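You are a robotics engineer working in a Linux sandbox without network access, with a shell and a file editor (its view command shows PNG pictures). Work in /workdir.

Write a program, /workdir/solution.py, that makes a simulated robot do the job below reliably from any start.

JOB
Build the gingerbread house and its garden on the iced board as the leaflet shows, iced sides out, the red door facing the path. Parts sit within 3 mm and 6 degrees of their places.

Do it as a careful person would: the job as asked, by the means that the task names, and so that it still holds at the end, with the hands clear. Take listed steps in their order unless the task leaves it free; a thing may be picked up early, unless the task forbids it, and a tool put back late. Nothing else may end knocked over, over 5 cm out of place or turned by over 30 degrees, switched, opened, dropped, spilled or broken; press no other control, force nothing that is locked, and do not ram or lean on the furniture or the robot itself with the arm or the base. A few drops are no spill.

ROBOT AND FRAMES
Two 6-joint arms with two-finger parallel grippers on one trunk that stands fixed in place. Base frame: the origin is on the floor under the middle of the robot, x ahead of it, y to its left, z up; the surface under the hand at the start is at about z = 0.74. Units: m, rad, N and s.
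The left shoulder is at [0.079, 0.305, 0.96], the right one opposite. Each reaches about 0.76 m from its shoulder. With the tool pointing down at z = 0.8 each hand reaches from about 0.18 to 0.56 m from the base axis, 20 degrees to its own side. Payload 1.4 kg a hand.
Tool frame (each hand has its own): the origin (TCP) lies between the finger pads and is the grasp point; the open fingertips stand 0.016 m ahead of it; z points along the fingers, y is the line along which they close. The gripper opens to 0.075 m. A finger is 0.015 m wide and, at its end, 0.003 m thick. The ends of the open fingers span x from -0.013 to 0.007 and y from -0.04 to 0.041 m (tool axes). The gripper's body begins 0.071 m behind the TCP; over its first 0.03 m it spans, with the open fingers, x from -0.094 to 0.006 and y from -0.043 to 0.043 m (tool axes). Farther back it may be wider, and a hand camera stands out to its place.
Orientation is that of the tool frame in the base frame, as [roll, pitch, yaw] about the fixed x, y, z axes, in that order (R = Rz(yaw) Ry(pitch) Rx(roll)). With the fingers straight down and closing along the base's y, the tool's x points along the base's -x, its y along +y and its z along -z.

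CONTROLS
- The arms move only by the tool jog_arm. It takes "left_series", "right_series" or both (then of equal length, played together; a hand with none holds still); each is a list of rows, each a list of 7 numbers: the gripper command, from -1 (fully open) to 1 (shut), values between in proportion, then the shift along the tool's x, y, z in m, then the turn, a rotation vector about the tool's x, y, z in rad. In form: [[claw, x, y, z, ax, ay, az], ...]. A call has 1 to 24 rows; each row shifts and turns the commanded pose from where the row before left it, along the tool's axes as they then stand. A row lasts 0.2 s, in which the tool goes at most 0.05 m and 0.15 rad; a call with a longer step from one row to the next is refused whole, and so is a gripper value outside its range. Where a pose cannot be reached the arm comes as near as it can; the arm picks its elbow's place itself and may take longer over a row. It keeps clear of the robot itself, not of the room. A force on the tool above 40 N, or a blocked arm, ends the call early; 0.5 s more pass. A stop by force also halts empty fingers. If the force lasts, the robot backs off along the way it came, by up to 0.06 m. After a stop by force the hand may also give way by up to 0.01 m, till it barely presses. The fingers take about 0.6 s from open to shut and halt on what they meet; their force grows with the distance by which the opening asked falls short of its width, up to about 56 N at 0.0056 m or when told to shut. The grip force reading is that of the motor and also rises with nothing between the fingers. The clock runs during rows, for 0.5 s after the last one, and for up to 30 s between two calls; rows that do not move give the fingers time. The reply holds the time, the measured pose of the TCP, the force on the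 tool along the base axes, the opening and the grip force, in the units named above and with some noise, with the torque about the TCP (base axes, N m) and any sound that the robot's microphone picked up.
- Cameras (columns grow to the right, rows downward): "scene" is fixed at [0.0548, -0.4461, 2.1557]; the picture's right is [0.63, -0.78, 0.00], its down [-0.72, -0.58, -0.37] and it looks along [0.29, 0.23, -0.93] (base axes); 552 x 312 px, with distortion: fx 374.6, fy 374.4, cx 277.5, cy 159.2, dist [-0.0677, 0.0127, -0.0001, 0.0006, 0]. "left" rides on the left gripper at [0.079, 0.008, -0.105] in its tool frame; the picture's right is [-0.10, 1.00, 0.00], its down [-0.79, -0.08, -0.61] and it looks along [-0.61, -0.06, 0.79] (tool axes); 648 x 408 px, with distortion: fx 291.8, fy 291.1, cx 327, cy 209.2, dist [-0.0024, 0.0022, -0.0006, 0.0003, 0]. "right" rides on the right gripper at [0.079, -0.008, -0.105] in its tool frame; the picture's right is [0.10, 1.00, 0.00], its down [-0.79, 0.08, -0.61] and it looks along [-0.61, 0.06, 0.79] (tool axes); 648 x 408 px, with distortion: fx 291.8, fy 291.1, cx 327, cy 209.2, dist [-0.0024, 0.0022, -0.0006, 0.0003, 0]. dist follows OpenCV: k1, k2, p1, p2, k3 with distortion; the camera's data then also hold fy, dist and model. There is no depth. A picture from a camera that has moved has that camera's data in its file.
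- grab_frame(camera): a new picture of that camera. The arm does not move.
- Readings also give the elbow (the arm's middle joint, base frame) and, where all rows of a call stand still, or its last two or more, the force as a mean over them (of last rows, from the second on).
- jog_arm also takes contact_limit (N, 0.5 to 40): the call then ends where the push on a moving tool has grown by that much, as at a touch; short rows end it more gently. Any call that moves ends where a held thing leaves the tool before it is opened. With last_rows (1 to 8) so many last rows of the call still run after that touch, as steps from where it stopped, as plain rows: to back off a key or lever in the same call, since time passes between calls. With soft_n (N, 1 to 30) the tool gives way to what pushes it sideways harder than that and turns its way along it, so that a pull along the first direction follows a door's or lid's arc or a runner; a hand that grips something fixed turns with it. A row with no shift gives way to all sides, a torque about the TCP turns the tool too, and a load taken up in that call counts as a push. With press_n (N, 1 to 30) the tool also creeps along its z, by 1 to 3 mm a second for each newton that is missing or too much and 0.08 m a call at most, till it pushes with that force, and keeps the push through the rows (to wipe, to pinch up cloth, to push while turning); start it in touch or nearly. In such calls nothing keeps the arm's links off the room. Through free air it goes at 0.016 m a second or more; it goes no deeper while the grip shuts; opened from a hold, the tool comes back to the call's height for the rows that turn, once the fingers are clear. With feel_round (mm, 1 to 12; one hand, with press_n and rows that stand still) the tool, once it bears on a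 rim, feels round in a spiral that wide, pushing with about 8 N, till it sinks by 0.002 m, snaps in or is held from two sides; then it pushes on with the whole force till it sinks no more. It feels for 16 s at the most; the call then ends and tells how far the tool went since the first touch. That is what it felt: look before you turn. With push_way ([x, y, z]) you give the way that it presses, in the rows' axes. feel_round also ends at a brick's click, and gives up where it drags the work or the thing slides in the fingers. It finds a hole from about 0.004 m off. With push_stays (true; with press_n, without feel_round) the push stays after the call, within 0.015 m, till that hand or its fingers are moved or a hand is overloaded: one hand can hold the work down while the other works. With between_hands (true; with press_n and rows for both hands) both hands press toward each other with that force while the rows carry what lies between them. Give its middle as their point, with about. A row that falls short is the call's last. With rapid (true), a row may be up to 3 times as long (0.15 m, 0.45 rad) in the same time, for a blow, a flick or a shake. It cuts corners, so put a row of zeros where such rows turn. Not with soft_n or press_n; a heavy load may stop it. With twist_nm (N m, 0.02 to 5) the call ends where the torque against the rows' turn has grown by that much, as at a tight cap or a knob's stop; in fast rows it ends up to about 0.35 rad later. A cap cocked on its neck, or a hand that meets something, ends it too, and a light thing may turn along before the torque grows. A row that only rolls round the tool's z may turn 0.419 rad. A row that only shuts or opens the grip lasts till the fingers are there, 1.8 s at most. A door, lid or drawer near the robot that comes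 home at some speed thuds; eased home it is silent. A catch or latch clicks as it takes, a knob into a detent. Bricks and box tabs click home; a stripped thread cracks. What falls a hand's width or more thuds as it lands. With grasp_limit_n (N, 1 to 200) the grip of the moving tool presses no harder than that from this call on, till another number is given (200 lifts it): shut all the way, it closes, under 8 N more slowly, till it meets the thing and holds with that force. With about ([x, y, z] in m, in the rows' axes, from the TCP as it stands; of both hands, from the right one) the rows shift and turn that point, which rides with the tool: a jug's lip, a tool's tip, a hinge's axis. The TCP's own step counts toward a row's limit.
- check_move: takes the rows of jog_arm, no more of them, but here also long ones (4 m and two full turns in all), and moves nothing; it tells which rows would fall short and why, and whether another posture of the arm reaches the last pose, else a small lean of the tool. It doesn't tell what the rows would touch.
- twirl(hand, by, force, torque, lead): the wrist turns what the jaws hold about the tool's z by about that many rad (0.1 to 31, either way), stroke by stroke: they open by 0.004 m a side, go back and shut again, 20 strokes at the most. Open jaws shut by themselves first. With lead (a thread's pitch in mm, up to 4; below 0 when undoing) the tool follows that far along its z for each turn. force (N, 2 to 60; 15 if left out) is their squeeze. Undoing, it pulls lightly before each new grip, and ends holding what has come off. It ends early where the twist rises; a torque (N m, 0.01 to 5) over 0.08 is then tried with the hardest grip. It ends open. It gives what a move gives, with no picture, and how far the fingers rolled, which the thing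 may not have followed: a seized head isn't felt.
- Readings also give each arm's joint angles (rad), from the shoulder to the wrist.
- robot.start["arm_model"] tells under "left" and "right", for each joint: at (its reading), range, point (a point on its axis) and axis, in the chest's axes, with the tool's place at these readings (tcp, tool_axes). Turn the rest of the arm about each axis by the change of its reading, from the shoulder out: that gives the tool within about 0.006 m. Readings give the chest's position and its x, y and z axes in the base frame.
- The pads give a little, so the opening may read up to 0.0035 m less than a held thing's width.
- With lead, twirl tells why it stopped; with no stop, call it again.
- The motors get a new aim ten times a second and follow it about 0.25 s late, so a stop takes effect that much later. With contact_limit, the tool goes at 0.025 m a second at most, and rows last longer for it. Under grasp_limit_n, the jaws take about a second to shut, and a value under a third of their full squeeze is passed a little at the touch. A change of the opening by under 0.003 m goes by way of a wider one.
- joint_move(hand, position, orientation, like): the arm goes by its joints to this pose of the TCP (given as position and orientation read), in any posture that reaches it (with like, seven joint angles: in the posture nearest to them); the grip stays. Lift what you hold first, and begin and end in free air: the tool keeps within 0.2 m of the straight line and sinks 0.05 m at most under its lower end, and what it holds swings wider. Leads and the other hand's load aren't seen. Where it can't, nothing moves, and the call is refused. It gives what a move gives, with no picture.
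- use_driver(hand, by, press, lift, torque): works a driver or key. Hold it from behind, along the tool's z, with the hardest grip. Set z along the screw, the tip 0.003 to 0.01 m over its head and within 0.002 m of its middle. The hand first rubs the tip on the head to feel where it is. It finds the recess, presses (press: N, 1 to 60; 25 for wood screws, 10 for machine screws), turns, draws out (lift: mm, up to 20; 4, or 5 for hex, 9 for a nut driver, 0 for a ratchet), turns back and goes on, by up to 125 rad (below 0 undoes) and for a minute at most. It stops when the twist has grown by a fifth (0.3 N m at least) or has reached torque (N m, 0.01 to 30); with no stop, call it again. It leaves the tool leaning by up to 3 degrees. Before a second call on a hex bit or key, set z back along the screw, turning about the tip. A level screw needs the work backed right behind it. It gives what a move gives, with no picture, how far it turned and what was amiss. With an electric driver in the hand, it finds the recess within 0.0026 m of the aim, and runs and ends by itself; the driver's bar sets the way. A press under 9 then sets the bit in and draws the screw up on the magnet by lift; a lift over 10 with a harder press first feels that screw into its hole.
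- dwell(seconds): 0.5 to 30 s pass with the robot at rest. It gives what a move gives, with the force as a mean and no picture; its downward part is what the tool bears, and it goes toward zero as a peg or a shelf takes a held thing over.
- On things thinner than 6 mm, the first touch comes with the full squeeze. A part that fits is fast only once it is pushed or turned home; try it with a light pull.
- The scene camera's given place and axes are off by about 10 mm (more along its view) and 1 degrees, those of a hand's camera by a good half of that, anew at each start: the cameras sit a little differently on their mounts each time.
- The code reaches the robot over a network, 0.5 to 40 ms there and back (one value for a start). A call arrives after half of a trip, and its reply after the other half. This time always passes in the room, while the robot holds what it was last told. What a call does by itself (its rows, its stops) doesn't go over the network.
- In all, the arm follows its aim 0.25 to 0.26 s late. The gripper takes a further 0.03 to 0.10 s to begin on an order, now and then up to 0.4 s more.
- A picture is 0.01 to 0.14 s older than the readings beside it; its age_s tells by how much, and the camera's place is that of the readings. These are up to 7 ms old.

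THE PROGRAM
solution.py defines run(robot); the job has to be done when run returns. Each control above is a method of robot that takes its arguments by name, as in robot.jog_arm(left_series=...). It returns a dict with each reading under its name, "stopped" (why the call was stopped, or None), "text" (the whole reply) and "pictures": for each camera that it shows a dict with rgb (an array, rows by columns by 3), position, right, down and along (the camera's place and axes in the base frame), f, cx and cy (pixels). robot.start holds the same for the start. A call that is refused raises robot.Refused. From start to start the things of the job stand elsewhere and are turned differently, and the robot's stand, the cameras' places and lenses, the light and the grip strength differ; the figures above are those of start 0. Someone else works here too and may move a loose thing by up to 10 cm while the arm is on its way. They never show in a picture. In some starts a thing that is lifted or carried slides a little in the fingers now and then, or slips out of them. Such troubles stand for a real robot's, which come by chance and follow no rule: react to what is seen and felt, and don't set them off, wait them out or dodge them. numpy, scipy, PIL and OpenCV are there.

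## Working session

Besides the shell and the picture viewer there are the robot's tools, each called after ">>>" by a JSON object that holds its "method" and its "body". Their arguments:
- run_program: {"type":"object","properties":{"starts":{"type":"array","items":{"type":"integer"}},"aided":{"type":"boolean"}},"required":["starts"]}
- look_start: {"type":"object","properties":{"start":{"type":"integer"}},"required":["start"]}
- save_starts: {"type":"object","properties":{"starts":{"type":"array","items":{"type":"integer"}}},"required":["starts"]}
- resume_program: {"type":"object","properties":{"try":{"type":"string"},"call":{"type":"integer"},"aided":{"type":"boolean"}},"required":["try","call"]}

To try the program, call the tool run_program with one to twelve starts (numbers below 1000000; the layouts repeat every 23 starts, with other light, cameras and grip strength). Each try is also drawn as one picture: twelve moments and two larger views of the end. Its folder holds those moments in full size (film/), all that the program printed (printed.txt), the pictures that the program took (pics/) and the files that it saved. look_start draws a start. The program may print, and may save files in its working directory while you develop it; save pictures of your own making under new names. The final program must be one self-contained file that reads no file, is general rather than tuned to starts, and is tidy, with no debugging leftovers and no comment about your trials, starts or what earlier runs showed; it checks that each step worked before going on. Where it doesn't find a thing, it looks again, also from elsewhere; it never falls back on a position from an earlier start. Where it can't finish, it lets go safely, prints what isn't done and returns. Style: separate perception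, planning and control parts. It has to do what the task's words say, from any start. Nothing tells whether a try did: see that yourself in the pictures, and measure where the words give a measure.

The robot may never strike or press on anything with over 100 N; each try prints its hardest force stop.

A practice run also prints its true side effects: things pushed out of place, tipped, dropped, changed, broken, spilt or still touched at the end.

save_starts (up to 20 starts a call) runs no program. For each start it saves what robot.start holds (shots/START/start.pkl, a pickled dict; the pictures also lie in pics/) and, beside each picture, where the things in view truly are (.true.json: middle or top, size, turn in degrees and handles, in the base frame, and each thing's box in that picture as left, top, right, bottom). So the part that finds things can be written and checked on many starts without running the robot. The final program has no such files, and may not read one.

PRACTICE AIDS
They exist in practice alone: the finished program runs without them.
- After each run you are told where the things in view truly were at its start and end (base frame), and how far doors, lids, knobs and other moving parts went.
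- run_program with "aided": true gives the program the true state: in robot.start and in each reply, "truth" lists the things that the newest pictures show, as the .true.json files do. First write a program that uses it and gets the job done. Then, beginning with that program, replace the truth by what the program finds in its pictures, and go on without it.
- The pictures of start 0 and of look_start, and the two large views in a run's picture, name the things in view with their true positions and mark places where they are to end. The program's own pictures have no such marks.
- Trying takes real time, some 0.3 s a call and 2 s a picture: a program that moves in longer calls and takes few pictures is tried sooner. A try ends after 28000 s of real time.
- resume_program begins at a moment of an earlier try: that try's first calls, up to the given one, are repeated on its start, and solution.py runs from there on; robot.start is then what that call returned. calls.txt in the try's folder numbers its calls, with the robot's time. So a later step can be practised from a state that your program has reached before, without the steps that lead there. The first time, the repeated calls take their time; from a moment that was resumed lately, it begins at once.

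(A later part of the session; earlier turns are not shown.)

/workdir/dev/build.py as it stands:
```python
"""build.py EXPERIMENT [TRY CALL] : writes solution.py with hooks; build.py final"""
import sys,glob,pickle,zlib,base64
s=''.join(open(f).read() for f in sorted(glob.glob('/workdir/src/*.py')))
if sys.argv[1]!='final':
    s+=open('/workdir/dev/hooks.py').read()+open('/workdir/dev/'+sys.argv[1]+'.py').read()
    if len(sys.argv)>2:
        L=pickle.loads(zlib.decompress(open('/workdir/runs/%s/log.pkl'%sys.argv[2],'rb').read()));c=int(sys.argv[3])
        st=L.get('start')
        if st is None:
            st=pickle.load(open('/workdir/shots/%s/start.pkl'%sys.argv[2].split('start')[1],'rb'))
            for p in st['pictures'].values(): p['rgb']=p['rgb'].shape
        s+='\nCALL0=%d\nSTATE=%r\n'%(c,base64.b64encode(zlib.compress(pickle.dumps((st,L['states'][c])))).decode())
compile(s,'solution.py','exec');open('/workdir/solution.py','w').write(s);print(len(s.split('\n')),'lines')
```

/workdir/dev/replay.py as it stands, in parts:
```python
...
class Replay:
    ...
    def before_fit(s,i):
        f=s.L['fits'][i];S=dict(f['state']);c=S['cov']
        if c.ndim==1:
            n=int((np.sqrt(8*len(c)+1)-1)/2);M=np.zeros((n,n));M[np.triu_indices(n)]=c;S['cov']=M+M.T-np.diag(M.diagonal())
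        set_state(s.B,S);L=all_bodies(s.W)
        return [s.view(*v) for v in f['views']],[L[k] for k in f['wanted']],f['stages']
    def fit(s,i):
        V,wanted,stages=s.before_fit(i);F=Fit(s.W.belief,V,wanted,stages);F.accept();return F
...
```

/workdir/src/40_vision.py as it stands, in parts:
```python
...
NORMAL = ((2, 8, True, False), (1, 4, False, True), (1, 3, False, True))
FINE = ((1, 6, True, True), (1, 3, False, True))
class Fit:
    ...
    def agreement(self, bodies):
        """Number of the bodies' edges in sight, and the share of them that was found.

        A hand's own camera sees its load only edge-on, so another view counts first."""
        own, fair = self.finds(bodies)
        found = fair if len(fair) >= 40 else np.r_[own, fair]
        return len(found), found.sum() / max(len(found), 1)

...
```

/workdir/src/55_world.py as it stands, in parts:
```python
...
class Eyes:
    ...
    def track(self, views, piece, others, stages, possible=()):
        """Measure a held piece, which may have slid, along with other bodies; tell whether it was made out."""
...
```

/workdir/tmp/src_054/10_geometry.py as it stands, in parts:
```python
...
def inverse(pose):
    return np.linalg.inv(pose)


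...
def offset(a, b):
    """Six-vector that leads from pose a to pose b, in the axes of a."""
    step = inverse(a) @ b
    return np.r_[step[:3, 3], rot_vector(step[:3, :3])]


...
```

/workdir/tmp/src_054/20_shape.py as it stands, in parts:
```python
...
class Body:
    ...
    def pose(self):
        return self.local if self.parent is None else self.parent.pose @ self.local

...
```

```bash
cd /workdir; cat > tmp/w1.py <<'EOF'
exec(open('/workdir/dev/replay.py').read())
import re,time
for run in ('057_start11','057_start2','057_start6','057_start8'):
    R=Replay(run);W=R.W
    for m in list(re.finditer(r'TRACK FAILED +fit(\d+) N',open(R.dir+'/notes.txt').read()))[:3]:
        V,wanted,stages=R.before_fit(int(m.group(1)));piece=wanted[0]
        # undo the hypothesis: use the state at the first fit on these views
        i=int(m.group(1))
        while R.L['fits'][i-1]['views']==R.L['fits'][i]['views']: i-=1
        V,wanted,stages=R.before_fit(i);piece=wanted[0];l0=piece.local;t=time.time()
        possible=piece.parent.pose@np.linalg.inv(R.B.planner.grasps[piece.name].poses)
        r=R.B.eyes.track(V,piece,wanted[1:],NORMAL,possible)
        print(run,i,piece.name,len(possible),r,np.round(offset(inverse(l0),inverse(piece.local))*1e3),'%.1fs'%(time.time()-t),R.B.eyes.fit(V,[piece],FINE).agreement([piece]),flush=True)
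EOF
python3 tmp/w1.py
```

```text
057_start11 357 cane 757 False [ 1.  0.  1. -9.  6. -3.] 1.0s (87, np.float64(0.3333333333333333))
057_start11 365 cane 757 False [  1.  -0.  -1. -21.  10.   6.] 0.9s (90, np.float64(0.4))
057_start11 373 cane 757 False [ 0.  0.  0.  2. -2.  4.] 0.9s (49, np.float64(0.12244897959183673))
057_start2 149 tall tree 1410 True [-15.   0. -50.  14. -14.   8.] 2.2s (147, np.float64(0.9931972789115646))
057_start2 157 tall tree 1410 True [-14.  -1. -49.   8.  17.  27.] 2.2s (124, np.float64(0.9354838709677419))
057_start2 165 tall tree 1410 True [-13.  -1. -49.  -5. -10.  12.] 2.3s (105, np.float64(0.9142857142857143))
057_start6 264 door gable 2848 True [-38.   0. -36. -14.  -9.  10.] 3.4s (463, np.float64(0.9762419006479481))
057_start6 272 door gable 2848 True [-38.   1. -37. -12.  -2.  -7.] 3.2s (577, np.float64(0.9878682842287695))
057_start6 280 door gable 2848 True [-38.   0. -37.  -8.  -3.  -3.] 3.2s (339, np.float64(0.9734513274336283))
057_start8 244 door gable 2848 True [-16.   0. -51.  -4.  14.   9.] 2.8s (578, np.float64(0.9636678200692042))
057_start8 252 door gable 2848 True [-12.   1. -50.   2. -16.  -2.] 2.9s (444, np.float64(0.9414414414414415))
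057_start8 260 door gable 2848 True [-13.   1. -51.  -1.  17.  -4.] 2.9s (390, np.float64(1.0))
```

```bash
cd /workdir; cp -r src tmp/src_058; python3 dev/build.py x1
```

```text
3346 lines
```

>>> {"method": "run_program", "body": {"starts": [113,114,115,116,117,118,119,120,121,122,123,124]}}

```text
start 113: the program ran to its end; ended at 936 s after 588 calls; force stops 0; side effects: none; picture: runs/058_start113/film.png
truly, at the start (base frame, m): gingerbread door gable middle [0.443, 0.328, 0.806], turned -109.0 degrees; gingerbread window gable middle [0.396, 0.194, 0.806], turned -109.0 degrees; gingerbread side wall middle [0.341, 0.364, 0.775], turned -109.0 degrees; gingerbread side wall middle [0.294, 0.23, 0.775], turned -109.0 degrees; gingerbread roof panel middle [0.392, 0.346, 0.79], turned -109.0 degrees; gingerbread roof panel middle [0.345, 0.212, 0.79], turned -109.0 degrees; peppermint stick middle [0.547, -0.378, 0.771], turned -31.0 degrees; tall gingerbread tree middle [0.544, -0.286, 0.791], turned -121.0 degrees; small gingerbread tree middle [0.506, -0.349, 0.781], turned -121.0 degrees; gingerbread fence middle [0.499, -0.256, 0.769], turned -121.0 degrees; gingerbread fence middle [0.459, -0.323, 0.769], turned -121.0 degrees; candy cane middle [0.426, -0.379, 0.784], turned -121.0 degrees; candy cane middle [0.467, -0.415, 0.784], turned -121.0 degrees; wall panel rack middle [0.368, 0.279, 0.749], turned -109.0 degrees; iced house board middle [0.505, -0.05, 0.753], turned -90.0 degrees; garden piece rack middle [0.502, -0.352, 0.755], turned -121.0 degrees
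truly, at the end (base frame, m): gingerbread door gable middle [0.5, -0.05, 0.815], turned -90.0 degrees; gingerbread window gable middle [0.58, -0.051, 0.815], turned 90.0 degrees; gingerbread side wall middle [0.54, -0.092, 0.795], turned 0.0 degrees; gingerbread side wall middle [0.54, -0.008, 0.795], turned -180.0 degrees; gingerbread roof panel middle [0.541, -0.085, 0.845], turned 0.0 degrees; gingerbread roof panel middle [0.541, -0.016, 0.845], turned 180.0 degrees; peppermint stick middle [0.541, -0.05, 0.88], turned 90.0 degrees; tall gingerbread tree middle [0.46, 0.039, 0.799], turned -89.0 degrees; small gingerbread tree middle [0.46, -0.137, 0.789], turned -91.0 degrees; gingerbread fence middle [0.413, -0.107, 0.777], turned -91.0 degrees; gingerbread fence middle [0.413, 0.008, 0.777], turned -90.0 degrees; candy cane middle [0.451, -0.095, 0.792], turned -91.0 degrees; candy cane middle [0.451, -0.005, 0.792], turned 89.0 degrees; wall panel rack middle [0.368, 0.279, 0.749], turned -109.0 degrees; garden piece rack middle [0.503, -0.352, 0.755], turned -121.0 degrees
   SLID fit33 [-3  0 -2 -1 65  1]
   SLID fit77 [  -2   -2    0 -109   -1   68]
== call 588 t=936 real=1025 end; pictures 202
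MISSING [] cpu 107

start 114: the program ran to its end; ended at 1015 s after 610 calls; force stops 0; side effects: none; picture: runs/058_start114/film.png
truly, at the start (base frame, m): gingerbread door gable middle [0.453, 0.333, 0.806], turned -78.0 degrees; gingerbread window gable middle [0.483, 0.194, 0.806], turned -78.0 degrees; gingerbread side wall middle [0.348, 0.31, 0.775], turned -78.0 degrees; gingerbread side wall middle [0.378, 0.171, 0.775], turned -78.0 degrees; gingerbread roof panel middle [0.401, 0.322, 0.79], turned -78.0 degrees; gingerbread roof panel middle [0.431, 0.183, 0.79], turned -78.0 degrees; peppermint stick middle [0.581, -0.426, 0.771], turned -24.0 degrees; tall gingerbread tree middle [0.568, -0.334, 0.791], turned -114.0 degrees; small gingerbread tree middle [0.537, -0.402, 0.781], turned -114.0 degrees; gingerbread fence middle [0.519, -0.31, 0.769], turned -114.0 degrees; gingerbread fence middle [0.487, -0.382, 0.769], turned -114.0 degrees; candy cane middle [0.46, -0.441, 0.784], turned -114.0 degrees; candy cane middle [0.506, -0.472, 0.784], turned -114.0 degrees; wall panel rack middle [0.416, 0.252, 0.749], turned -78.0 degrees; garden piece rack middle [0.534, -0.405, 0.755], turned -114.0 degrees
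truly, at the end (base frame, m): gingerbread door gable middle [0.5, -0.1, 0.814], turned -89.0 degrees; gingerbread window gable middle [0.58, -0.1, 0.814], turned 91.0 degrees; gingerbread side wall middle [0.541, -0.141, 0.795], turned 0.0 degrees; gingerbread side wall middle [0.54, -0.058, 0.795], turned -180.0 degrees; gingerbread roof panel middle [0.541, -0.134, 0.845], turned 0.0 degrees; gingerbread roof panel middle [0.54, -0.066, 0.845], turned -180.0 degrees; peppermint stick middle [0.541, -0.1, 0.88], turned -93.0 degrees; tall gingerbread tree middle [0.46, -0.012, 0.799], turned -92.0 degrees; small gingerbread tree middle [0.46, -0.187, 0.789], turned -91.0 degrees; gingerbread fence middle [0.413, -0.159, 0.777], turned -90.0 degrees; gingerbread fence middle [0.413, -0.041, 0.777], turned -90.0 degrees; candy cane middle [0.451, -0.055, 0.792], turned 89.0 degrees; candy cane middle [0.451, -0.145, 0.792], turned -90.0 degrees; wall panel rack middle [0.417, 0.253, 0.749], turned -77.0 degrees
   SLID fit37 [-2  0  3 12 -4 11]
   SLID fit83 [ -1  -1   1 -49  -1  35]
 s477(-1.8 -0.1 17.3) p478(-1.7 0.7 10.4)F4 s480(-2.1 1.3 11.4) p482(-0.6 -0.6 7.3)F6 p483(-1.3 -0.1 6.3)F6   SLID fit177 [ 1  0  5 21 16 21]
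== call 610 t=1015 real=1135 end; pictures 201
MISSING [] cpu 144

start 115: the program ran to its end; ended at 1274 s after 751 calls; force stops 0; side effects: none; picture: runs/058_start115/film.png
truly, at the start (base frame, m): gingerbread door gable middle [0.61, 0.251, 0.806], turned -103.0 degrees; gingerbread window gable middle [0.579, 0.113, 0.806], turned -103.0 degrees; gingerbread side wall middle [0.504, 0.275, 0.775], turned -103.0 degrees; gingerbread side wall middle [0.473, 0.136, 0.775], turned -103.0 degrees; gingerbread roof panel middle [0.557, 0.263, 0.79], turned -103.0 degrees; gingerbread roof panel middle [0.526, 0.124, 0.79], turned -103.0 degrees; peppermint stick middle [0.432, -0.462, 0.771], turned -14.0 degrees; tall gingerbread tree middle [0.403, -0.374, 0.791], turned -104.0 degrees; small gingerbread tree middle [0.385, -0.446, 0.781], turned -104.0 degrees; gingerbread fence middle [0.351, -0.359, 0.769], turned -104.0 degrees; gingerbread fence middle [0.332, -0.434, 0.769], turned -104.0 degrees; candy cane middle [0.316, -0.497, 0.784], turned -104.0 degrees; candy cane middle [0.366, -0.52, 0.784], turned -104.0 degrees; garden piece rack middle [0.382, -0.449, 0.755], turned -104.0 degrees; iced house board middle [0.505, -0.15, 0.753], turned -90.0 degrees; wall panel rack middle [0.541, 0.194, 0.749], turned -103.0 degrees
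truly, at the end (base frame, m): gingerbread door gable middle [0.5, -0.149, 0.814], turned -90.0 degrees; gingerbread window gable middle [0.58, -0.15, 0.815], turned 90.0 degrees; gingerbread side wall middle [0.541, -0.191, 0.795], turned 0.0 degrees; gingerbread side wall middle [0.541, -0.108, 0.795], turned 180.0 degrees; gingerbread roof panel middle [0.541, -0.184, 0.845], turned 0.0 degrees; gingerbread roof panel middle [0.54, -0.115, 0.845], turned 180.0 degrees; peppermint stick middle [0.541, -0.149, 0.88], turned -90.0 degrees; tall gingerbread tree middle [0.46, -0.061, 0.799], turned -90.0 degrees; small gingerbread tree middle [0.46, -0.237, 0.789], turned -90.0 degrees; gingerbread fence middle [0.413, -0.091, 0.777], turned -90.0 degrees; gingerbread fence middle [0.413, -0.207, 0.777], turned -90.0 degrees; candy cane middle [0.452, -0.105, 0.792], turned 89.0 degrees; candy cane middle [0.451, -0.195, 0.792], turned -91.0 degrees; garden piece rack middle [0.382, -0.449, 0.755], turned -104.0 degrees
  !! call 150 left hand out of reach, approached as far as the arm can: row 15 (row 15: the arm would meet the robot's body; short by 0.014 m and 0.05
Trying again: the left arm cannot get there.
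   SLID fit50 [ -2   0   1   1 -77   0]
 s182(-4.2 -1.6 11.2) p183(2.5 -0.5 10.8)F3   SLID fit52 [  0   0   1   0 -76   1]
Trying again: the left hand does not get round the roof.
   SLID fit195 [  3   0 -11  -3  40   1]
== call 751 t=1274 real=1368 end; pictures 237
MISSING [] cpu 182

start 116: the program ran to its end; ended at 1833 s after 1079 calls; force stops 0; side effects: none; picture: runs/058_start116/film.png
truly, at the start (base frame, m): gingerbread door gable middle [0.607, 0.392, 0.806], turned -76.0 degrees; gingerbread window gable middle [0.642, 0.254, 0.806], turned -76.0 degrees; gingerbread side wall middle [0.502, 0.365, 0.775], turned -76.0 degrees; gingerbread side wall middle [0.537, 0.228, 0.775], turned -76.0 degrees; gingerbread roof panel middle [0.554, 0.379, 0.79], turned -76.0 degrees; gingerbread roof panel middle [0.59, 0.241, 0.79], turned -76.0 degrees; peppermint stick middle [0.582, -0.381, 0.771], turned 4.0 degrees; tall gingerbread tree middle [0.527, -0.306, 0.791], turned -86.0 degrees; small gingerbread tree middle [0.532, -0.38, 0.781], turned -86.0 degrees; gingerbread fence middle [0.473, -0.308, 0.769], turned -86.0 degrees; gingerbread fence middle [0.478, -0.385, 0.769], turned -86.0 degrees; candy cane middle [0.482, -0.45, 0.784], turned -86.0 degrees; candy cane middle [0.537, -0.457, 0.784], turned -86.0 degrees; wall panel rack middle [0.572, 0.31, 0.749], turned -76.0 degrees; garden piece rack middle [0.53, -0.384, 0.755], turned -86.0 degrees
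truly, at the end (base frame, m): gingerbread door gable middle [0.5, -0.05, 0.814], turned -90.0 degrees; gingerbread window gable middle [0.58, -0.051, 0.814], turned 90.0 degrees; gingerbread side wall middle [0.54, -0.009, 0.795], turned 180.0 degrees; gingerbread side wall middle [0.541, -0.092, 0.795], turned -1.0 degrees; gingerbread roof panel middle [0.54, -0.016, 0.845], turned 180.0 degrees; gingerbread roof panel middle [0.54, -0.085, 0.845], turned 0.0 degrees; peppermint stick middle [0.542, -0.05, 0.88], turned 88.0 degrees; tall gingerbread tree middle [0.46, 0.038, 0.799], turned -90.0 degrees; small gingerbread tree middle [0.46, -0.138, 0.789], turned -91.0 degrees; gingerbread fence middle [0.413, 0.008, 0.777], turned -90.0 degrees; gingerbread fence middle [0.413, -0.108, 0.777], turned -91.0 degrees; candy cane middle [0.451, -0.005, 0.792], turned 88.0 degrees; candy cane middle [0.451, -0.095, 0.792], turned -91.0 degrees
Trying again: the left hand does not get round the window gable.
Trying again: the right hand does not get round the stick.
   SLID fit206 [   3    0    2   -7 -119   -4]
   SLID fit216 [   7    0   22 3063    6 -652]
   SLID fit245 [    3     0     4 -2713    10  1581]
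 s665(1.8 3.2 15.6) p666(2.9 -0.0 9.6)F3 s668(1.8 0.5 10.0) p670(-2.0 4.5 11.3)F5 s672(-1.3 5.9 11.0) p674(-2.0 0.7 9.7)F5 s676(-0.6 2.0 11.1) p678(-2
 s972(0.6 4.5 22.4) p973(3.0 1.8 11.3)F3 s975(1.8 2.7 11.8) p977(-0.5 4.1 11.7)F4 s979(-1.2 5.4 11.8) p981(2.5 -0.3 4.9)F2 p982(1.9 0.2 3.2)F4   SLID 
  !! call 990 right hand out of reach, approached as far as the arm can: row 1 (row 1: joint 4 at its end (1 is at the shoulder); short by 0.021 m and
Trying again: the right arm cannot get there.
== call 1079 t=1833 real=1997 end; pictures 352
MISSING [] cpu 308

start 117: the program ran to its end; ended at 979 s after 590 calls; force stops 0; side effects: none; picture: runs/058_start117/film.png
truly, at the start (base frame, m): gingerbread door gable middle [0.514, 0.335, 0.806], turned -79.0 degrees; gingerbread window gable middle [0.542, 0.195, 0.806], turned -79.0 degrees; gingerbread side wall middle [0.408, 0.313, 0.775], turned -79.0 degrees; gingerbread side wall middle [0.436, 0.174, 0.775], turned -79.0 degrees; gingerbread roof panel middle [0.461, 0.324, 0.79], turned -79.0 degrees; gingerbread roof panel middle [0.489, 0.185, 0.79], turned -79.0 degrees; peppermint stick middle [0.53, -0.442, 0.771], turned -8.0 degrees; tall gingerbread tree middle [0.49, -0.358, 0.791], turned -98.0 degrees; small gingerbread tree middle [0.481, -0.432, 0.781], turned -98.0 degrees; gingerbread fence middle [0.437, -0.349, 0.769], turned -98.0 degrees; gingerbread fence middle [0.427, -0.427, 0.769], turned -98.0 degrees; candy cane middle [0.418, -0.491, 0.784], turned -98.0 degrees; candy cane middle [0.47, -0.508, 0.784], turned -98.0 degrees; wall panel rack middle [0.475, 0.254, 0.749], turned -79.0 degrees; garden piece rack middle [0.478, -0.435, 0.755], turned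 -98.0 degrees; iced house board middle [0.505, -0.1, 0.753], turned -90.0 degrees
truly, at the end (base frame, m): gingerbread door gable middle [0.5, -0.099, 0.814], turned -90.0 degrees; gingerbread window gable middle [0.58, -0.099, 0.814], turned 90.0 degrees; gingerbread side wall middle [0.541, -0.057, 0.795], turned -180.0 degrees; gingerbread side wall middle [0.541, -0.141, 0.795], turned 0.0 degrees; gingerbread roof panel middle [0.54, -0.065, 0.845], turned 180.0 degrees; gingerbread roof panel middle [0.54, -0.134, 0.845], turned 0.0 degrees; peppermint stick middle [0.54, -0.099, 0.88], turned -90.0 degrees; tall gingerbread tree middle [0.46, -0.011, 0.799], turned -90.0 degrees; small gingerbread tree middle [0.46, -0.187, 0.789], turned -91.0 degrees; gingerbread fence middle [0.413, -0.042, 0.777], turned -90.0 degrees; gingerbread fence middle [0.413, -0.158, 0.777], turned -90.0 degrees; candy cane middle [0.451, -0.055, 0.792], turned 89.0 degrees; candy cane middle [0.451, -0.145, 0.792], turned -90.0 degrees; garden piece rack middle [0.481, -0.436, 0.755], turned -97.0 degrees; wall panel rack middle [0.475, 0.254, 0.749], turned -79.0 degrees
   SLID fit16 [ -1   0   3  -6  13 -12]
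   SLID fit102 [ -1   1   1  81  -4 -44]
== call 590 t=978 real=1108 end; pictures 197
MISSING [] cpu 126

start 118: the program ran to its end; ended at 2118 s after 1441 calls; force stops 0; side effects: gb fence is still touched; picture: runs/058_start118/film.png
truly, at the start (base frame, m): gingerbread door gable middle [0.532, 0.384, 0.806], turned -108.0 degrees; gingerbread window gable middle [0.487, 0.25, 0.806], turned -108.0 degrees; gingerbread side wall middle [0.43, 0.419, 0.775], turned -108.0 degrees; gingerbread side wall middle [0.385, 0.284, 0.775], turned -108.0 degrees; gingerbread roof panel middle [0.481, 0.401, 0.79], turned -108.0 degrees; gingerbread roof panel middle [0.436, 0.267, 0.79], turned -108.0 degrees; peppermint stick middle [0.619, -0.291, 0.771], turned 17.0 degrees; tall gingerbread tree middle [0.548, -0.232, 0.791], turned -73.0 degrees; small gingerbread tree middle [0.57, -0.302, 0.781], turned -73.0 degrees; gingerbread fence middle [0.496, -0.246, 0.769], turned -73.0 degrees; gingerbread fence middle [0.519, -0.32, 0.769], turned -73.0 degrees; candy cane middle [0.538, -0.382, 0.784], turned -73.0 degrees; candy cane middle [0.593, -0.376, 0.784], turned -73.0 degrees; iced house board middle [0.555, 0.0, 0.753], turned -90.0 degrees; wall panel rack middle [0.459, 0.334, 0.749], turned -108.0 degrees; garden piece rack middle [0.569, -0.307, 0.755], turned -73.0 degrees
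truly, at the end (base frame, m): gingerbread door gable middle [0.551, 0.001, 0.814], turned -90.0 degrees; gingerbread roof panel middle [0.59, -0.034, 0.845], turned 0.0 degrees; gingerbread roof panel middle [0.59, 0.035, 0.845], turned 180.0 degrees; peppermint stick middle [0.591, 0.001, 0.88], turned 90.0 degrees; tall gingerbread tree middle [0.51, 0.088, 0.799], turned -90.0 degrees; small gingerbread tree middle [0.51, -0.087, 0.789], turned -90.0 degrees; gingerbread fence middle [0.463, 0.058, 0.777], turned -90.0 degrees; gingerbread fence middle [0.478, -0.323, 0.774], turned -71.0 degrees; candy cane middle [0.502, 0.045, 0.792], turned 89.0 degrees; candy cane middle [0.5, -0.045, 0.792], turned -92.0 degrees; garden piece rack middle [0.528, -0.308, 0.755], turned -71.0 degrees; iced house board middle [0.555, 0.0, 0.753], turned -90.0 degrees; gingerbread leaflet middle [0.839, -0.094, 0.873], turned -88.0 degrees
   SLID fit100 [  1   1   0  74  -2 -67]
Trying again: no way to bring the right fence to its place.
 s862(-0.4 0.1 19.7)Trying again: no way to bring the right fence to its place.
 s873(-0.7 2.0 18.1) p874(0.1 -0.0 9.4)F5 s876(-0.3 0.6 10.0) p878(-0.2 1.1 11.0)F4 s880(-1.5 1.6 11.5) p882(-0.6 0.3 10.6)F4 s884(-0.6 1.3 11.4) p886
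 s953(-0.7 2.3 19.2) p954(0.0 -0.3 9.3)F4 s956(-0.3 0.5 9.7) p958(0.4 -0.4 4.0)F4 p959(0.4 -0.2 3.7)F6 s961(0.4 0.5 3.6) p963(0.8 -0.2 3.1)F5 s965(-0.
 s1102(0.3 -0.9 16.6) p1103(0.4 -0.7 3.7)F1 p1104(0.9 -0.1 3.1)F5 s1106(0.2 -0.1 3.8) p1108(-0.1 -0.6 3.4)F5 s1110(-0.2 -0.3 3.9) p1112(0.3 0.2 3.5)F5
 s1225(0.2 0.8 19.6)Trying again: no way to bring the right fence to its place.
 s1235(-1.4 0.7 19.1) p1236(-1.8 1.8 11.6)F5 s1238(-2.2 2.6 11.9) p1240(-0.0 -2.5 11.0)F4 s1242(-0.8 -1.9 11.7) p1244(-0.9 2.1 11.5)F4 s1246(-1.1 2.6 
 s1315(-0.6 2.1 19.2) p1316(-0.1 0.8 10.7)F4 s1318(-0.8 1.5 11.3) p1320(0.5 -2.5 11.1)F6 s1322(0.2 -1.7 11.8) p1324(0.1 -0.2 5.6)F1 p1325(0.1 -0.2 5.0
== call 1441 t=2118 real=2701 end; pictures 605
MISSING ['right fence'] cpu 509

start 119: the program ran to its end; ended at 1411 s after 872 calls; force stops 0; side effects: none; picture: runs/058_start119/film.png
truly, at the start (base frame, m): gingerbread door gable middle [0.609, 0.23, 0.806], turned -96.0 degrees; gingerbread window gable middle [0.594, 0.089, 0.806], turned -96.0 degrees; gingerbread side wall middle [0.502, 0.242, 0.775], turned -96.0 degrees; gingerbread side wall middle [0.486, 0.1, 0.775], turned -96.0 degrees; gingerbread roof panel middle [0.556, 0.236, 0.79], turned -96.0 degrees; gingerbread roof panel middle [0.54, 0.094, 0.79], turned -96.0 degrees; peppermint stick middle [0.418, -0.443, 0.771], turned 21.0 degrees; tall gingerbread tree middle [0.343, -0.388, 0.791], turned -69.0 degrees; small gingerbread tree middle [0.37, -0.457, 0.781], turned -69.0 degrees; gingerbread fence middle [0.292, -0.406, 0.769], turned -69.0 degrees; gingerbread fence middle [0.321, -0.479, 0.769], turned -69.0 degrees; candy cane middle [0.344, -0.539, 0.784], turned -69.0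 degrees; candy cane middle [0.398, -0.529, 0.784], turned -69.0 degrees; garden piece rack middle [0.37, -0.462, 0.755], turned -69.0 degrees; iced house board middle [0.505, -0.15, 0.753], turned -90.0 degrees; wall panel rack middle [0.548, 0.165, 0.749], turned -96.0 degrees
truly, at the end (base frame, m): gingerbread door gable middle [0.5, -0.15, 0.815], turned -89.0 degrees; gingerbread window gable middle [0.58, -0.15, 0.815], turned 90.0 degrees; gingerbread side wall middle [0.541, -0.192, 0.795], turned 0.0 degrees; gingerbread side wall middle [0.54, -0.108, 0.795], turned -180.0 degrees; gingerbread roof panel middle [0.54, -0.184, 0.845], turned 0.0 degrees; gingerbread roof panel middle [0.541, -0.116, 0.845], turned 180.0 degrees; peppermint stick middle [0.542, -0.15, 0.88], turned -91.0 degrees; tall gingerbread tree middle [0.46, -0.062, 0.799], turned -91.0 degrees; small gingerbread tree middle [0.46, -0.238, 0.789], turned -91.0 degrees; gingerbread fence middle [0.413, -0.091, 0.777], turned -90.0 degrees; gingerbread fence middle [0.413, -0.208, 0.777], turned -90.0 degrees; candy cane middle [0.451, -0.195, 0.792], turned -91.0 degrees; candy cane middle [0.451, -0.105, 0.792], turned 89.0 degrees; garden piece rack middle [0.371, -0.462, 0.755], turned -68.0 degrees
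   SLID fit26 [ -4   0  -3   4 -41  -3]
Trying again: the wall sticks.
Trying again: the left hand does not get round the roof.
   SLID fit157 [-1  0  4 44 -6 10]
   SLID fit217 [ 0  0  1  9 67  5]
   SLID fit245 [ -6   0 -14   1 520   2]
== call 872 t=1411 real=1506 end; pictures 286
MISSING [] cpu 192

start 120: the program ran to its end; ended at 1138 s after 657 calls; force stops 0; side effects: none; picture: runs/058_start120/film.png
truly, at the start (base frame, m): gingerbread door gable middle [0.537, 0.451, 0.806], turned -62.0 degrees; gingerbread window gable middle [0.603, 0.325, 0.806], turned -62.0 degrees; gingerbread side wall middle [0.442, 0.401, 0.775], turned -62.0 degrees; gingerbread side wall middle [0.508, 0.275, 0.775], turned -62.0 degrees; gingerbread roof panel middle [0.489, 0.426, 0.79], turned -62.0 degrees; gingerbread roof panel middle [0.555, 0.3, 0.79], turned -62.0 degrees; peppermint stick middle [0.601, -0.332, 0.771], turned -11.0 degrees; tall gingerbread tree middle [0.568, -0.245, 0.791], turned -101.0 degrees; small gingerbread tree middle [0.553, -0.318, 0.781], turned -101.0 degrees; gingerbread fence middle [0.515, -0.233, 0.769], turned -101.0 degrees; gingerbread fence middle [0.5, -0.309, 0.769], turned -101.0 degrees; candy cane middle [0.487, -0.373, 0.784], turned -101.0 degrees; candy cane middle [0.538, -0.393, 0.784], turned -101.0 degrees; wall panel rack middle [0.522, 0.363, 0.749], turned -62.0 degrees; garden piece rack middle [0.55, -0.321, 0.755], turned -101.0 degrees
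truly, at the end (base frame, m): gingerbread door gable middle [0.5, 0.001, 0.814], turned -90.0 degrees; gingerbread window gable middle [0.58, 0.001, 0.814], turned 90.0 degrees; gingerbread side wall middle [0.541, 0.042, 0.795], turned 180.0 degrees; gingerbread side wall middle [0.541, -0.042, 0.795], turned 0.0 degrees; gingerbread roof panel middle [0.54, 0.035, 0.845], turned 180.0 degrees; gingerbread roof panel middle [0.54, -0.034, 0.845], turned 0.0 degrees; peppermint stick middle [0.541, 0.001, 0.88], turned 90.0 degrees; tall gingerbread tree middle [0.46, 0.089, 0.799], turned -89.0 degrees; small gingerbread tree middle [0.46, -0.088, 0.789], turned -91.0 degrees; gingerbread fence middle [0.413, 0.059, 0.777], turned -90.0 degrees; gingerbread fence middle [0.413, -0.057, 0.777], turned -91.0 degrees; candy cane middle [0.451, 0.045, 0.792], turned 90.0 degrees; candy cane middle [0.451, -0.045, 0.792], turned -90.0 degrees; wall panel rack middle [0.522, 0.363, 0.749], turned -62.0 degrees
   SLID fit16 [ -2   0   5  -5 -19  -9]
   SLID fit19 [-2  0  3 -6 10 -9]
   TRACK FAILED    fit129 N 331r 332l: stick 370/0.63, board 166/0.61, window gable 85/0.89, roof 1383/0.95, roof 553/0.89, wall 14/0.86 | left hand 0
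Trying again: the stick cannot be made out in the fingers.
   SLID fit130 [  -3    4    1  245   59 -222]
== call 657 t=1138 real=1331 end; pictures 217
MISSING [] cpu 205

start 121: the program ran to its end; ended at 1038 s after 639 calls; force stops 0; side effects: none; picture: runs/058_start121/film.png
truly, at the start (base frame, m): gingerbread door gable middle [0.592, 0.418, 0.806], turned -70.0 degrees; gingerbread window gable middle [0.641, 0.285, 0.806], turned -70.0 degrees; gingerbread side wall middle [0.491, 0.381, 0.775], turned -70.0 degrees; gingerbread side wall middle [0.54, 0.248, 0.775], turned -70.0 degrees; gingerbread roof panel middle [0.542, 0.4, 0.79], turned -70.0 degrees; gingerbread roof panel middle [0.591, 0.267, 0.79], turned -70.0 degrees; peppermint stick middle [0.548, -0.343, 0.771], turned -26.0 degrees; tall gingerbread tree middle [0.537, -0.251, 0.791], turned -116.0 degrees; small gingerbread tree middle [0.504, -0.318, 0.781], turned -116.0 degrees; gingerbread fence middle [0.489, -0.226, 0.769], turned -116.0 degrees; gingerbread fence middle [0.455, -0.296, 0.769], turned -116.0 degrees; candy cane middle [0.427, -0.355, 0.784], turned -116.0 degrees; candy cane middle [0.471, -0.387, 0.784], turned -116.0 degrees; garden piece rack middle [0.501, -0.321, 0.755], turned -116.0 degrees; wall panel rack middle [0.566, 0.333, 0.749], turned -70.0 degrees
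truly, at the end (base frame, m): gingerbread door gable middle [0.5, 0.0, 0.815], turned -89.0 degrees; gingerbread window gable middle [0.58, 0.0, 0.815], turned 90.0 degrees; gingerbread side wall middle [0.539, 0.042, 0.795], turned 180.0 degrees; gingerbread side wall middle [0.541, -0.042, 0.795], turned 0.0 degrees; gingerbread roof panel middle [0.54, 0.034, 0.845], turned -180.0 degrees; gingerbread roof panel middle [0.539, -0.034, 0.845], turned 0.0 degrees; peppermint stick middle [0.541, 0.0, 0.88], turned -91.0 degrees; tall gingerbread tree middle [0.46, 0.088, 0.799], turned -90.0 degrees; small gingerbread tree middle [0.46, -0.087, 0.789], turned -91.0 degrees; gingerbread fence middle [0.413, -0.058, 0.777], turned -91.0 degrees; gingerbread fence middle [0.413, 0.058, 0.777], turned -91.0 degrees; candy cane middle [0.451, 0.045, 0.792], turned 89.0 degrees; candy cane middle [0.451, -0.045, 0.792], turned -91.0 degrees; garden piece rack middle [0.499, -0.32, 0.755], turned -116.0 degrees
   SLID fit32 [-4 -1 -2 10 -6 -3]
 s489(2.4 -0.6 11.3) p490(-6.1 0.3 6.3)F3   SLID fit196 [   2    0    1    2 -164   -2]
== call 639 t=1038 real=1207 end; pictures 215
MISSING [] cpu 158

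start 122: the program ran to its end; ended at 1144 s after 713 calls; force stops 0; side effects: none; picture: runs/058_start122/film.png
truly, at the start (base frame, m): gingerbread door gable middle [0.632, 0.411, 0.806], turned -116.0 degrees; gingerbread window gable middle [0.57, 0.283, 0.806], turned -116.0 degrees; gingerbread side wall middle [0.535, 0.458, 0.775], turned -116.0 degrees; gingerbread side wall middle [0.473, 0.331, 0.775], turned -116.0 degrees; gingerbread roof panel middle [0.584, 0.435, 0.79], turned -116.0 degrees; gingerbread roof panel middle [0.522, 0.307, 0.79], turned -116.0 degrees; peppermint stick middle [0.498, -0.231, 0.771], turned 24.0 degrees; tall gingerbread tree middle [0.421, -0.179, 0.791], turned -66.0 degrees; small gingerbread tree middle [0.451, -0.247, 0.781], turned -66.0 degrees; gingerbread fence middle [0.371, -0.199, 0.769], turned -66.0 degrees; gingerbread fence middle [0.402, -0.271, 0.769], turned -66.0 degrees; candy cane middle [0.428, -0.33, 0.784], turned -66.0 degrees; candy cane middle [0.481, -0.318, 0.784], turned -66.0 degrees; garden piece rack middle [0.45, -0.252, 0.755], turned -66.0 degrees; wall panel rack middle [0.553, 0.371, 0.749], turned -116.0 degrees
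truly, at the end (base frame, m): gingerbread door gable middle [0.55, 0.05, 0.815], turned -90.0 degrees; gingerbread window gable middle [0.63, 0.05, 0.815], turned 90.0 degrees; gingerbread side wall middle [0.589, 0.008, 0.795], turned 0.0 degrees; gingerbread side wall middle [0.59, 0.092, 0.795], turned 180.0 degrees; gingerbread roof panel middle [0.59, 0.016, 0.845], turned 0.0 degrees; gingerbread roof panel middle [0.59, 0.085, 0.845], turned -180.0 degrees; peppermint stick middle [0.591, 0.05, 0.88], turned 89.0 degrees; tall gingerbread tree middle [0.51, 0.138, 0.799], turned -90.0 degrees; small gingerbread tree middle [0.51, -0.037, 0.789], turned -91.0 degrees; gingerbread fence middle [0.463, 0.108, 0.777], turned -89.0 degrees; gingerbread fence middle [0.463, -0.008, 0.777], turned -91.0 degrees; candy cane middle [0.502, 0.095, 0.792], turned 86.0 degrees; candy cane middle [0.501, 0.005, 0.792], turned -91.0 degrees; garden piece rack middle [0.45, -0.252, 0.755], turned -66.0 degrees
   SLID fit160 [  1  -1   0  52 -12  54]
   SLID fit183 [ -1   0   3  -8 -11  -4]
== call 713 t=1144 real=1280 end; pictures 236
MISSING [] cpu 152

start 123: the program ran to its end; ended at 976 s after 613 calls; force stops 0; side effects: none; picture: runs/058_start123/film.png
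truly, at the start (base frame, m): gingerbread door gable middle [0.497, 0.427, 0.806], turned -85.0 degrees; gingerbread window gable middle [0.51, 0.286, 0.806], turned -85.0 degrees; gingerbread side wall middle [0.389, 0.417, 0.775], turned -85.0 degrees; gingerbread side wall middle [0.402, 0.276, 0.775], turned -85.0 degrees; gingerbread roof panel middle [0.443, 0.422, 0.79], turned -85.0 degrees; gingerbread roof panel middle [0.456, 0.281, 0.79], turned -85.0 degrees; peppermint stick middle [0.476, -0.328, 0.771], turned 4.0 degrees; tall gingerbread tree middle [0.421, -0.254, 0.791], turned -86.0 degrees; small gingerbread tree middle [0.426, -0.327, 0.781], turned -86.0 degrees; gingerbread fence middle [0.367, -0.255, 0.769], turned -86.0 degrees; gingerbread fence middle [0.372, -0.333, 0.769], turned -86.0 degrees; candy cane middle [0.377, -0.398, 0.784], turned -86.0 degrees; candy cane middle [0.432, -0.404, 0.784], turned -86.0 degrees; garden piece rack middle [0.424, -0.332, 0.755], turned -86.0 degrees; iced house board middle [0.505, 0.0, 0.753], turned -90.0 degrees; wall panel rack middle [0.45, 0.351, 0.749], turned -85.0 degrees
truly, at the end (base frame, m): gingerbread door gable middle [0.5, 0.0, 0.815], turned -90.0 degrees; gingerbread window gable middle [0.58, 0.0, 0.814], turned 90.0 degrees; gingerbread side wall middle [0.541, 0.042, 0.795], turned 180.0 degrees; gingerbread side wall middle [0.541, -0.043, 0.795], turned 0.0 degrees; gingerbread roof panel middle [0.541, 0.034, 0.845], turned 180.0 degrees; gingerbread roof panel middle [0.54, -0.035, 0.845], turned 0.0 degrees; peppermint stick middle [0.541, 0.0, 0.88], turned 90.0 degrees; tall gingerbread tree middle [0.46, 0.087, 0.799], turned -90.0 degrees; small gingerbread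 tree middle [0.46, -0.088, 0.789], turned -91.0 degrees; gingerbread fence middle [0.413, 0.058, 0.777], turned -90.0 degrees; gingerbread fence middle [0.413, -0.058, 0.777], turned -90.0 degrees; candy cane middle [0.451, 0.045, 0.792], turned 89.0 degrees; candy cane middle [0.451, -0.045, 0.792], turned -90.0 degrees; garden piece rack middle [0.426, -0.332, 0.755], turned -86.0 degrees; wall panel rack middle [0.45, 0.351, 0.749], turned -85.0 degrees
   SLID fit48 [-4  0 -5  0 73 -1]
== call 613 t=976 real=1069 end; pictures 211
MISSING [] cpu 129

start 124: the program ran to its end; ended at 1300 s after 788 calls; force stops 0; side effects: none; picture: runs/058_start124/film.png
truly, at the start (base frame, m): gingerbread door gable middle [0.639, 0.426, 0.806], turned -80.0 degrees; gingerbread window gable middle [0.663, 0.286, 0.806], turned -80.0 degrees; gingerbread side wall middle [0.532, 0.407, 0.775], turned -80.0 degrees; gingerbread side wall middle [0.557, 0.268, 0.775], turned -80.0 degrees; gingerbread roof panel middle [0.586, 0.417, 0.79], turned -80.0 degrees; gingerbread roof panel middle [0.61, 0.277, 0.79], turned -80.0 degrees; peppermint stick middle [0.534, -0.298, 0.771], turned 14.0 degrees; tall gingerbread tree middle [0.467, -0.234, 0.791], turned -76.0 degrees; small gingerbread tree middle [0.484, -0.306, 0.781], turned -76.0 degrees; gingerbread fence middle [0.414, -0.245, 0.769], turned -76.0 degrees; gingerbread fence middle [0.432, -0.321, 0.769], turned -76.0 degrees; candy cane middle [0.447, -0.384, 0.784], turned -76.0 degrees; candy cane middle [0.502, -0.381, 0.784], turned -76.0 degrees; garden piece rack middle [0.483, -0.31, 0.755], turned -76.0 degrees; wall panel rack middle [0.598, 0.347, 0.749], turned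 -80.0 degrees
truly, at the end (base frame, m): gingerbread door gable middle [0.501, 0.0, 0.815], turned -90.0 degrees; gingerbread window gable middle [0.58, -0.001, 0.815], turned 89.0 degrees; gingerbread side wall middle [0.541, 0.041, 0.795], turned 180.0 degrees; gingerbread side wall middle [0.54, -0.043, 0.795], turned 0.0 degrees; gingerbread roof panel middle [0.54, 0.034, 0.845], turned 180.0 degrees; gingerbread roof panel middle [0.54, -0.035, 0.845], turned 0.0 degrees; peppermint stick middle [0.541, 0.0, 0.88], turned 90.0 degrees; tall gingerbread tree middle [0.46, 0.088, 0.799], turned -89.0 degrees; small gingerbread tree middle [0.46, -0.088, 0.789], turned -91.0 degrees; gingerbread fence middle [0.413, 0.058, 0.777], turned -90.0 degrees; gingerbread fence middle [0.413, -0.058, 0.777], turned -91.0 degrees; candy cane middle [0.451, 0.045, 0.792], turned 90.0 degrees; candy cane middle [0.451, -0.045, 0.792], turned -91.0 degrees; garden piece rack middle [0.482, -0.311, 0.755], turned -76.0 degrees
   TRACK FAILED    fit39 N 96l 97r: window gable 226/0.44, left finger 116/0.78, left finger 167/0.92, right finger 51/0.96, right finger 60/0.65 | ri
Trying again: the left hand does not see the roof.
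  !! call 362 right hand out of reach, approached as far as the arm can: row 21 (row 21: the arm would meet the other arm; short by 0.006 m and 0.052 
Trying again: the right arm cannot get there.
== call 788 t=1300 real=1426 end; pictures 257
MISSING [] cpu 193
```

```bash
cd /workdir; ls runs | tail -3; grep -n "fence" runs/058_start118/notes.txt | head -5; awk '/call 7[5-9][0-9]|call 8/{f=1} f' runs/058_start118/notes.txt | head -1; tail -n 62 runs/058_start118/notes.txt | cut -c1-420
```

```text
058_start122
058_start123
058_start124
71:== call 687 t=1123 real=1224 left fence
78:Trying again: no way to bring the right fence to its place.
92: s862(-0.4 0.1 19.7)Trying again: no way to bring the right fence to its place.
94: s873(-0.7 2.0 18.1) p874(0.1 -0.0 9.4)F5 s876(-0.3 0.6 10.0) p878(-0.2 1.1 11.0)F4 s880(-1.5 1.6 11.5) p882(-0.6 0.3 10.6)F4 s884(-0.6 1.3 11.4) p886(0.4 -1.4 4.3)F1 p887(0.1 -0.8 3.7)F6 s889(0.3 0.5 3.7) p891(0.7 0.0 3.6)F6 s893(-0.2 0.6 3.7) p895(-0.0 -1.2 2.9)F7 s897(-0.1 0.1 3.7) p899(0.6 0.2 4.0)F6 s901(-0.2 0.3 3.7) p903(0.3 -1.1 3.0)F6 s905(-0.1 -0.1 3.7) p907(0.1 -0.5 3.5)F5 s909(-0.1 0.3 3.7) p911(-0.1 -0.2 3.7)F6 s913(-0.2 0.5 3.7) p915(-0.0 -0.6 3.2)F5 s917(-0.2 0.5 3.7) p919(-0.2 -0.2 3.6)F6 s921(-0.3 0.5 3.7) p923(0.3 -0.5 3.5)F5 s925(-0.3 0.2 3.7) p927(0.3 -0.8 3.0)F5 s929(-0.1 0.3 3.7) p931(0.0 -0.9 3.9)F5 s933(-0.0 -0.1 3.7) p935(0.1 -1.2 3.3)F5 s937(-0.2 -0.1 3.8) p939(-0.2 -0.8 3.4)F5 s941(-0.2 0.0 3.8) p943(0.1 -0.8 3.7)F6 s945(-0.2 -0.1 3.8)Trying again: the right fence does not go in.
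96: s953(-0.7 2.3 19.2) p954(0.0 -0.3 9.3)F4 s956(-0.3 0.5 9.7) p958(0.4 -0.4 4.0)F4 p959(0.4 -0.2 3.7)F6 s961(0.4 0.5 3.6) p963(0.8 -0.2 3.1)F5 s965(-0.2 0.4 3.6) p967(0.0 -0.3 3.5)F5 s969(-0.1 0.5 3.5) p971(0.4 -0.7 3.2)F6 s973(-0.1 -0.1 3.5) p975(0.5 -1.0 3.0)F6 s977(-0.0 -0.2 3.6) p979(0.0 -0.3 3.3)F7 s981(-0.3 0.4 3.6) p983(0.4 -0.5 3.4)F6 s985(-0.1 0.2 3.6) p987(0.1 -1.1 3.0)F6 s989(0.1 -0.2 3.6) p991(0.0 -0.4 3.4)F6 s993(-0.2 0.4 3.7) p995(-0.0 -0.4 3.4)F6 s997(-0.2 0.3 3.7) p999(-0.1 -0.2 3.7)F5 s1001(-0.3 0.4 3.7) p1003(0.8 -0.9 3.4)F7 s1005(-0.1 -0.2 3.6) p1007(-0.0 -1.5 3.2)F7 s1009(-0.0 -0.2 3.7) p1011(0.2 -0.1 3.2)F5 s1013(-0.1 0.1 3.7) p1015(0.0 -1.0 3.2)F5 s1017(0.1 -0.2 3.7) p1019(-0.0 -0.4 3.5)F6 s1021(-0.2 0.3 3.7) p1023(-0.1 -0.3 3.9)F6 s1025(-0.2 0.2 3.7)Trying again: the right fence does not go in.
== call 647 t=1058 real=1164 right tree
 > take 3.8 l(w7 -22,22 z+7+0-7 y+0+10+0 c3.5)
 > insert 0.2 
 s679(-0.9 0.6 17.9) p680(-0.3 -1.0 3.7)F1 p681(-0.4 -0.5 0.6)F3 s683(0.4 -0.3 0.6) placed687(0.5 -0.1 0.8)
== call 687 t=1123 real=1224 left fence
 > take 2.5 r(w7 10,21 z-3+0-10 y+0+10+0 c1.5)
 > insert 0.8 
 s713(-0.2 2.0 18.6) p714(-0.5 2.0 11.2)F4 s716(-1.2 2.9 11.7) p718(-0.3 -0.6 9.1)F4 s720(-0.4 -0.0 9.8) p722(-0.9 -1.2 10.6)F4 s724(-1.3 -0.6 11.0) p726(-1.5 2.7 11.8)F5 s728(-1.7 3.3 11.7) p730(-0.8 -1.8 8.4)F1 s732(-1.3 -1.1 10.8) p734(0.0 -4.0 9.1)F5 s736(0.0 -3.3 11.0) > insert 5.8 
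 > insert 1055.2 
 > insert VIA 46.5 
 s751(-1.1 -0.9 19.5) > insert VIA 321.3 
Trying again: no way to bring the right fence to its place.
 > insert 11.0 
 > insert 14.9 
 s766(-1.6 2.1 19.5) p767(-1.5 1.8 11.4)F5 s769(-1.9 2.6 11.9) > insert 73.2 
 > insert 105.4 
 s779(-0.8 0.9 17.8) p780(-1.0 0.9 10.9)F4 s782(-1.6 1.6 11.3) p784(-0.7 0.5 10.6)F4 s786(-1.1 0.8 10.6) p788(0.3 0.3 3.5)F4 p789(0.2 0.1 3.1)F5 s791(0.0 0.6 3.3) p793(0.3 -0.3 2.8)F6 s795(-0.2 0.6 3.4) > insert 481.9 
 > insert 526.6 
 > insert VIA 10.9 
 s809(-2.9 -1.0 18.4) p810(-0.7 0.5 5.5)F1 p811(-1.1 -0.1 1.8)F6 s813(-0.7 0.2 2.9) p815(-0.3 0.5 2.3)F3 s817(-0.8 -0.1 2.8) > insert VIA 14.1 
 s824(-2.0 -2.1 17.2) > insert VIA 20.8 
 s830(-0.8 -1.0 15.4) p831(-0.2 -0.1 3.3)F1 p832(0.3 0.7 2.5)F5 s834(-0.7 -0.3 2.7) > insert VIA 24.5 
 s841(-0.9 0.7 16.4) > insert VIA 31.7 
 s848(1.0 1.8 21.0) > insert VIA 62.4 
 s855(0.3 0.3 19.0) > insert VIA 971.3 
 s862(-0.4 0.1 19.7)Trying again: no way to bring the right fence to its place.
 > insert 12.0 
 s873(-0.7 2.0 18.1) p874(0.1 -0.0 9.4)F5 s876(-0.3 0.6 10.0) p878(-0.2 1.1 11.0)F4 s880(-1.5 1.6 11.5) p882(-0.6 0.3 10.6)F4 s884(-0.6 1.3 11.4) p886(0.4 -1.4 4.3)F1 p887(0.1 -0.8 3.7)F6 s889(0.3 0.5 3.7) p891(0.7 0.0 3.6)F6 s893(-0.2 0.6 3.7) p895(-0.0 -1.2 2.9)F7 s897(-0.1 0.1 3.7) p899(0.6 0.2 4.0)F6 s901(-0.2 0.3 3.7) p903(0.3 -1.1 3.0)F6 s905(-0.1 -0.1 3.7) p907(0.1 -0.5 3.5)F5 s909(-0.1 0.3 3.7) p911(-0.1 -0.2
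 > insert 6.2 
 s953(-0.7 2.3 19.2) p954(0.0 -0.3 9.3)F4 s956(-0.3 0.5 9.7) p958(0.4 -0.4 4.0)F4 p959(0.4 -0.2 3.7)F6 s961(0.4 0.5 3.6) p963(0.8 -0.2 3.1)F5 s965(-0.2 0.4 3.6) p967(0.0 -0.3 3.5)F5 s969(-0.1 0.5 3.5) p971(0.4 -0.7 3.2)F6 s973(-0.1 -0.1 3.5) p975(0.5 -1.0 3.0)F6 s977(-0.0 -0.2 3.6) p979(0.0 -0.3 3.3)F7 s981(-0.3 0.4 3.6) p983(0.4 -0.5 3.4)F6 s985(-0.1 0.2 3.6) p987(0.1 -1.1 3.0)F6 s989(0.1 -0.2 3.6) p991(0.0 -0.4 3.4
 > insert 5.0 
 s1033(-1.0 2.1 18.7) p1034(-0.5 1.5 11.9)F4 s1036(-1.2 2.2 12.0) p1038(-0.4 -0.9 9.4)F4 s1040(-0.5 0.2 9.8) p1042(-0.4 -0.5 10.3)F5 s1044(-1.3 -0.2 10.9) > insert 9.9 
 > insert 18.9 
 > insert 22.3 
 > insert 38.1 
 s1057(-0.5 2.1 17.7) p1058(-1.1 2.3 11.4)F4 s1060(-1.3 3.0 11.9) > insert 75.3 
 > insert 314.6 
 > insert 448.7 
 > insert VIA 11.3 
 s1075(-2.2 -0.9 18.6) p1076(-1.4 0.1 4.6)F1 p1077(-0.6 1.4 3.1)F4 s1079(-0.9 0.7 3.8) > insert VIA 15.6 
 s1086(-0.9 0.6 17.9) > insert VIA 28.8 
 > insert VIA 59.0 
 > insert VIA 97.8 
 > insert VIA 177.4 
 > insert VIA 221.8 
 > insert VIA 358.9 
 s1102(0.3 -0.9 16.6) p1103(0.4 -0.7 3.7)F1 p1104(0.9 -0.1 3.1)F5 s1106(0.2 -0.1 3.8) p1108(-0.1 -0.6 3.4)F5 s1110(-0.2 -0.3 3.9) p1112(0.3 0.2 3.5)F5 s1114(-0.2 0.5 3.9) p1116(-0.3 -0.1 3.5)F3 s1118(-0.2 0.3 3.8) p1120(-0.5 -0.6 3.3)F7 s1122(-0.8 -0.4 3.9) p1124(0.4 0.4 3.5)F6 s1126(0.4 0.5 3.9) p1128(0.2 -0.2 3.8)F6 s1130(0.0 0.1 4.0) p1132(-0.9 -0.1 3.5)F6 s1134(-0.6 -0.4 4.0) p1136(-0.3 0.2 3.6)F4 s1138(-1.5 0.5 
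 > insert VIA 40.1 
 s1182(-2.4 -2.5 17.7) p1183(-0.7 -0.8 4.4)F1 p1184(0.5 0.8 3.5)F5 s1186(0.0 0.6 3.7) > insert VIA 68.7 
 s1194(-1.5 -1.2 15.9) p1195(-0.8 -0.3 4.1)F1 p1196(-0.5 0.2 3.4)F6 s1198(-1.0 -0.3 3.8) > insert VIA 102.6 
 s1206(-1.5 -1.6 15.9) p1207(-1.1 -0.4 4.2)F2 p1208(-0.5 0.4 3.4)F6 s1210(-1.2 -0.2 3.8) > insert VIA 169.5 
 s1217(-0.2 0.5 19.6) > insert VIA 246.9 
 > insert VIA 990.4 
 s1225(0.2 0.8 19.6)Trying again: no way to bring the right fence to its place.
 > insert 13.0 
 s1235(-1.4 0.7 19.1) p1236(-1.8 1.8 11.6)F5 s1238(-2.2 2.6 11.9) p1240(-0.0 -2.5 11.0)F4 s1242(-0.8 -1.9 11.7) p1244(-0.9 2.1 11.5)F4 s1246(-1.1 2.6 11.8) p1248(0.3 -0.3 5.0)F1 p1249(0.1 0.0 4.3)F7 s1251(0.3 0.8 4.5) p1253(0.4 0.3 4.1)F6 s1255(-0.4 0.7 4.5) p1257(0.1 0.0 4.2)F7 s1259(-0.4 0.8 4.5) p1261(0.1 -0.5 4.2)F7 s1263(-0.2 0.3 4.6) p1265(-0.2 -0.1 4.1)F5 s1267(-0.4 0.7 4.5) p1269(-0.1 -0.5 4.2)F5 s1271(-0.2 0
 > insert 5.0 
 s1315(-0.6 2.1 19.2) p1316(-0.1 0.8 10.7)F4 s1318(-0.8 1.5 11.3) p1320(0.5 -2.5 11.1)F6 s1322(0.2 -1.7 11.8) p1324(0.1 -0.2 5.6)F1 p1325(0.1 -0.2 5.0)F6 s1327(-0.2 0.2 5.0) p1329(0.5 -0.4 4.8)F6 s1331(-0.3 0.2 4.8) p1333(-0.0 -0.4 4.5)F7 s1335(-0.3 0.3 4.8) p1337(-0.0 -1.0 4.4)F6 s1339(-0.2 0.1 4.8) p1341(-0.0 0.2 4.6)F7 s1343(-0.3 0.6 4.7) p1345(0.0 -0.8 4.2)F6 s1347(-0.2 0.1 4.8) p1349(0.4 0.0 4.5)F6 s1351(0.0 0.6
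 > insert VIA 2.7 
 s1396(-1.7 -1.2 18.8) p1397(-1.4 -0.6 4.0)F3 p1398(-1.0 -0.2 3.7)F5 s1400(-1.2 -0.6 4.1) p1402(-0.0 -0.2 3.8)F5 s1404(-0.4 0.0 3.9) p1406(0.6 0.1 3.7)F5 s1408(0.2 0.1 3.8) p1410(0.3 0.0 3.5)F5 s1412(0.2 0.1 3.8) p1414(-0.3 -0.4 3.7)F6 s1416(-0.5 -0.2 3.8) p1418(0.3 -0.3 3.5)F4 s1420(-0.5 -0.1 3.8) p1422(0.1 -0.3 3.7)F6 s1424(-0.6 0.0 3.7) p1426(-0.7 -0.2 3.3)F6 s1428(-0.7 -0.3 3.7) p1430(-0.1 -0.0 3.3)F5 s1432(-0.1 
== call 1441 t=2118 real=2701 end; pictures 605
MISSING ['right fence'] cpu 509
```

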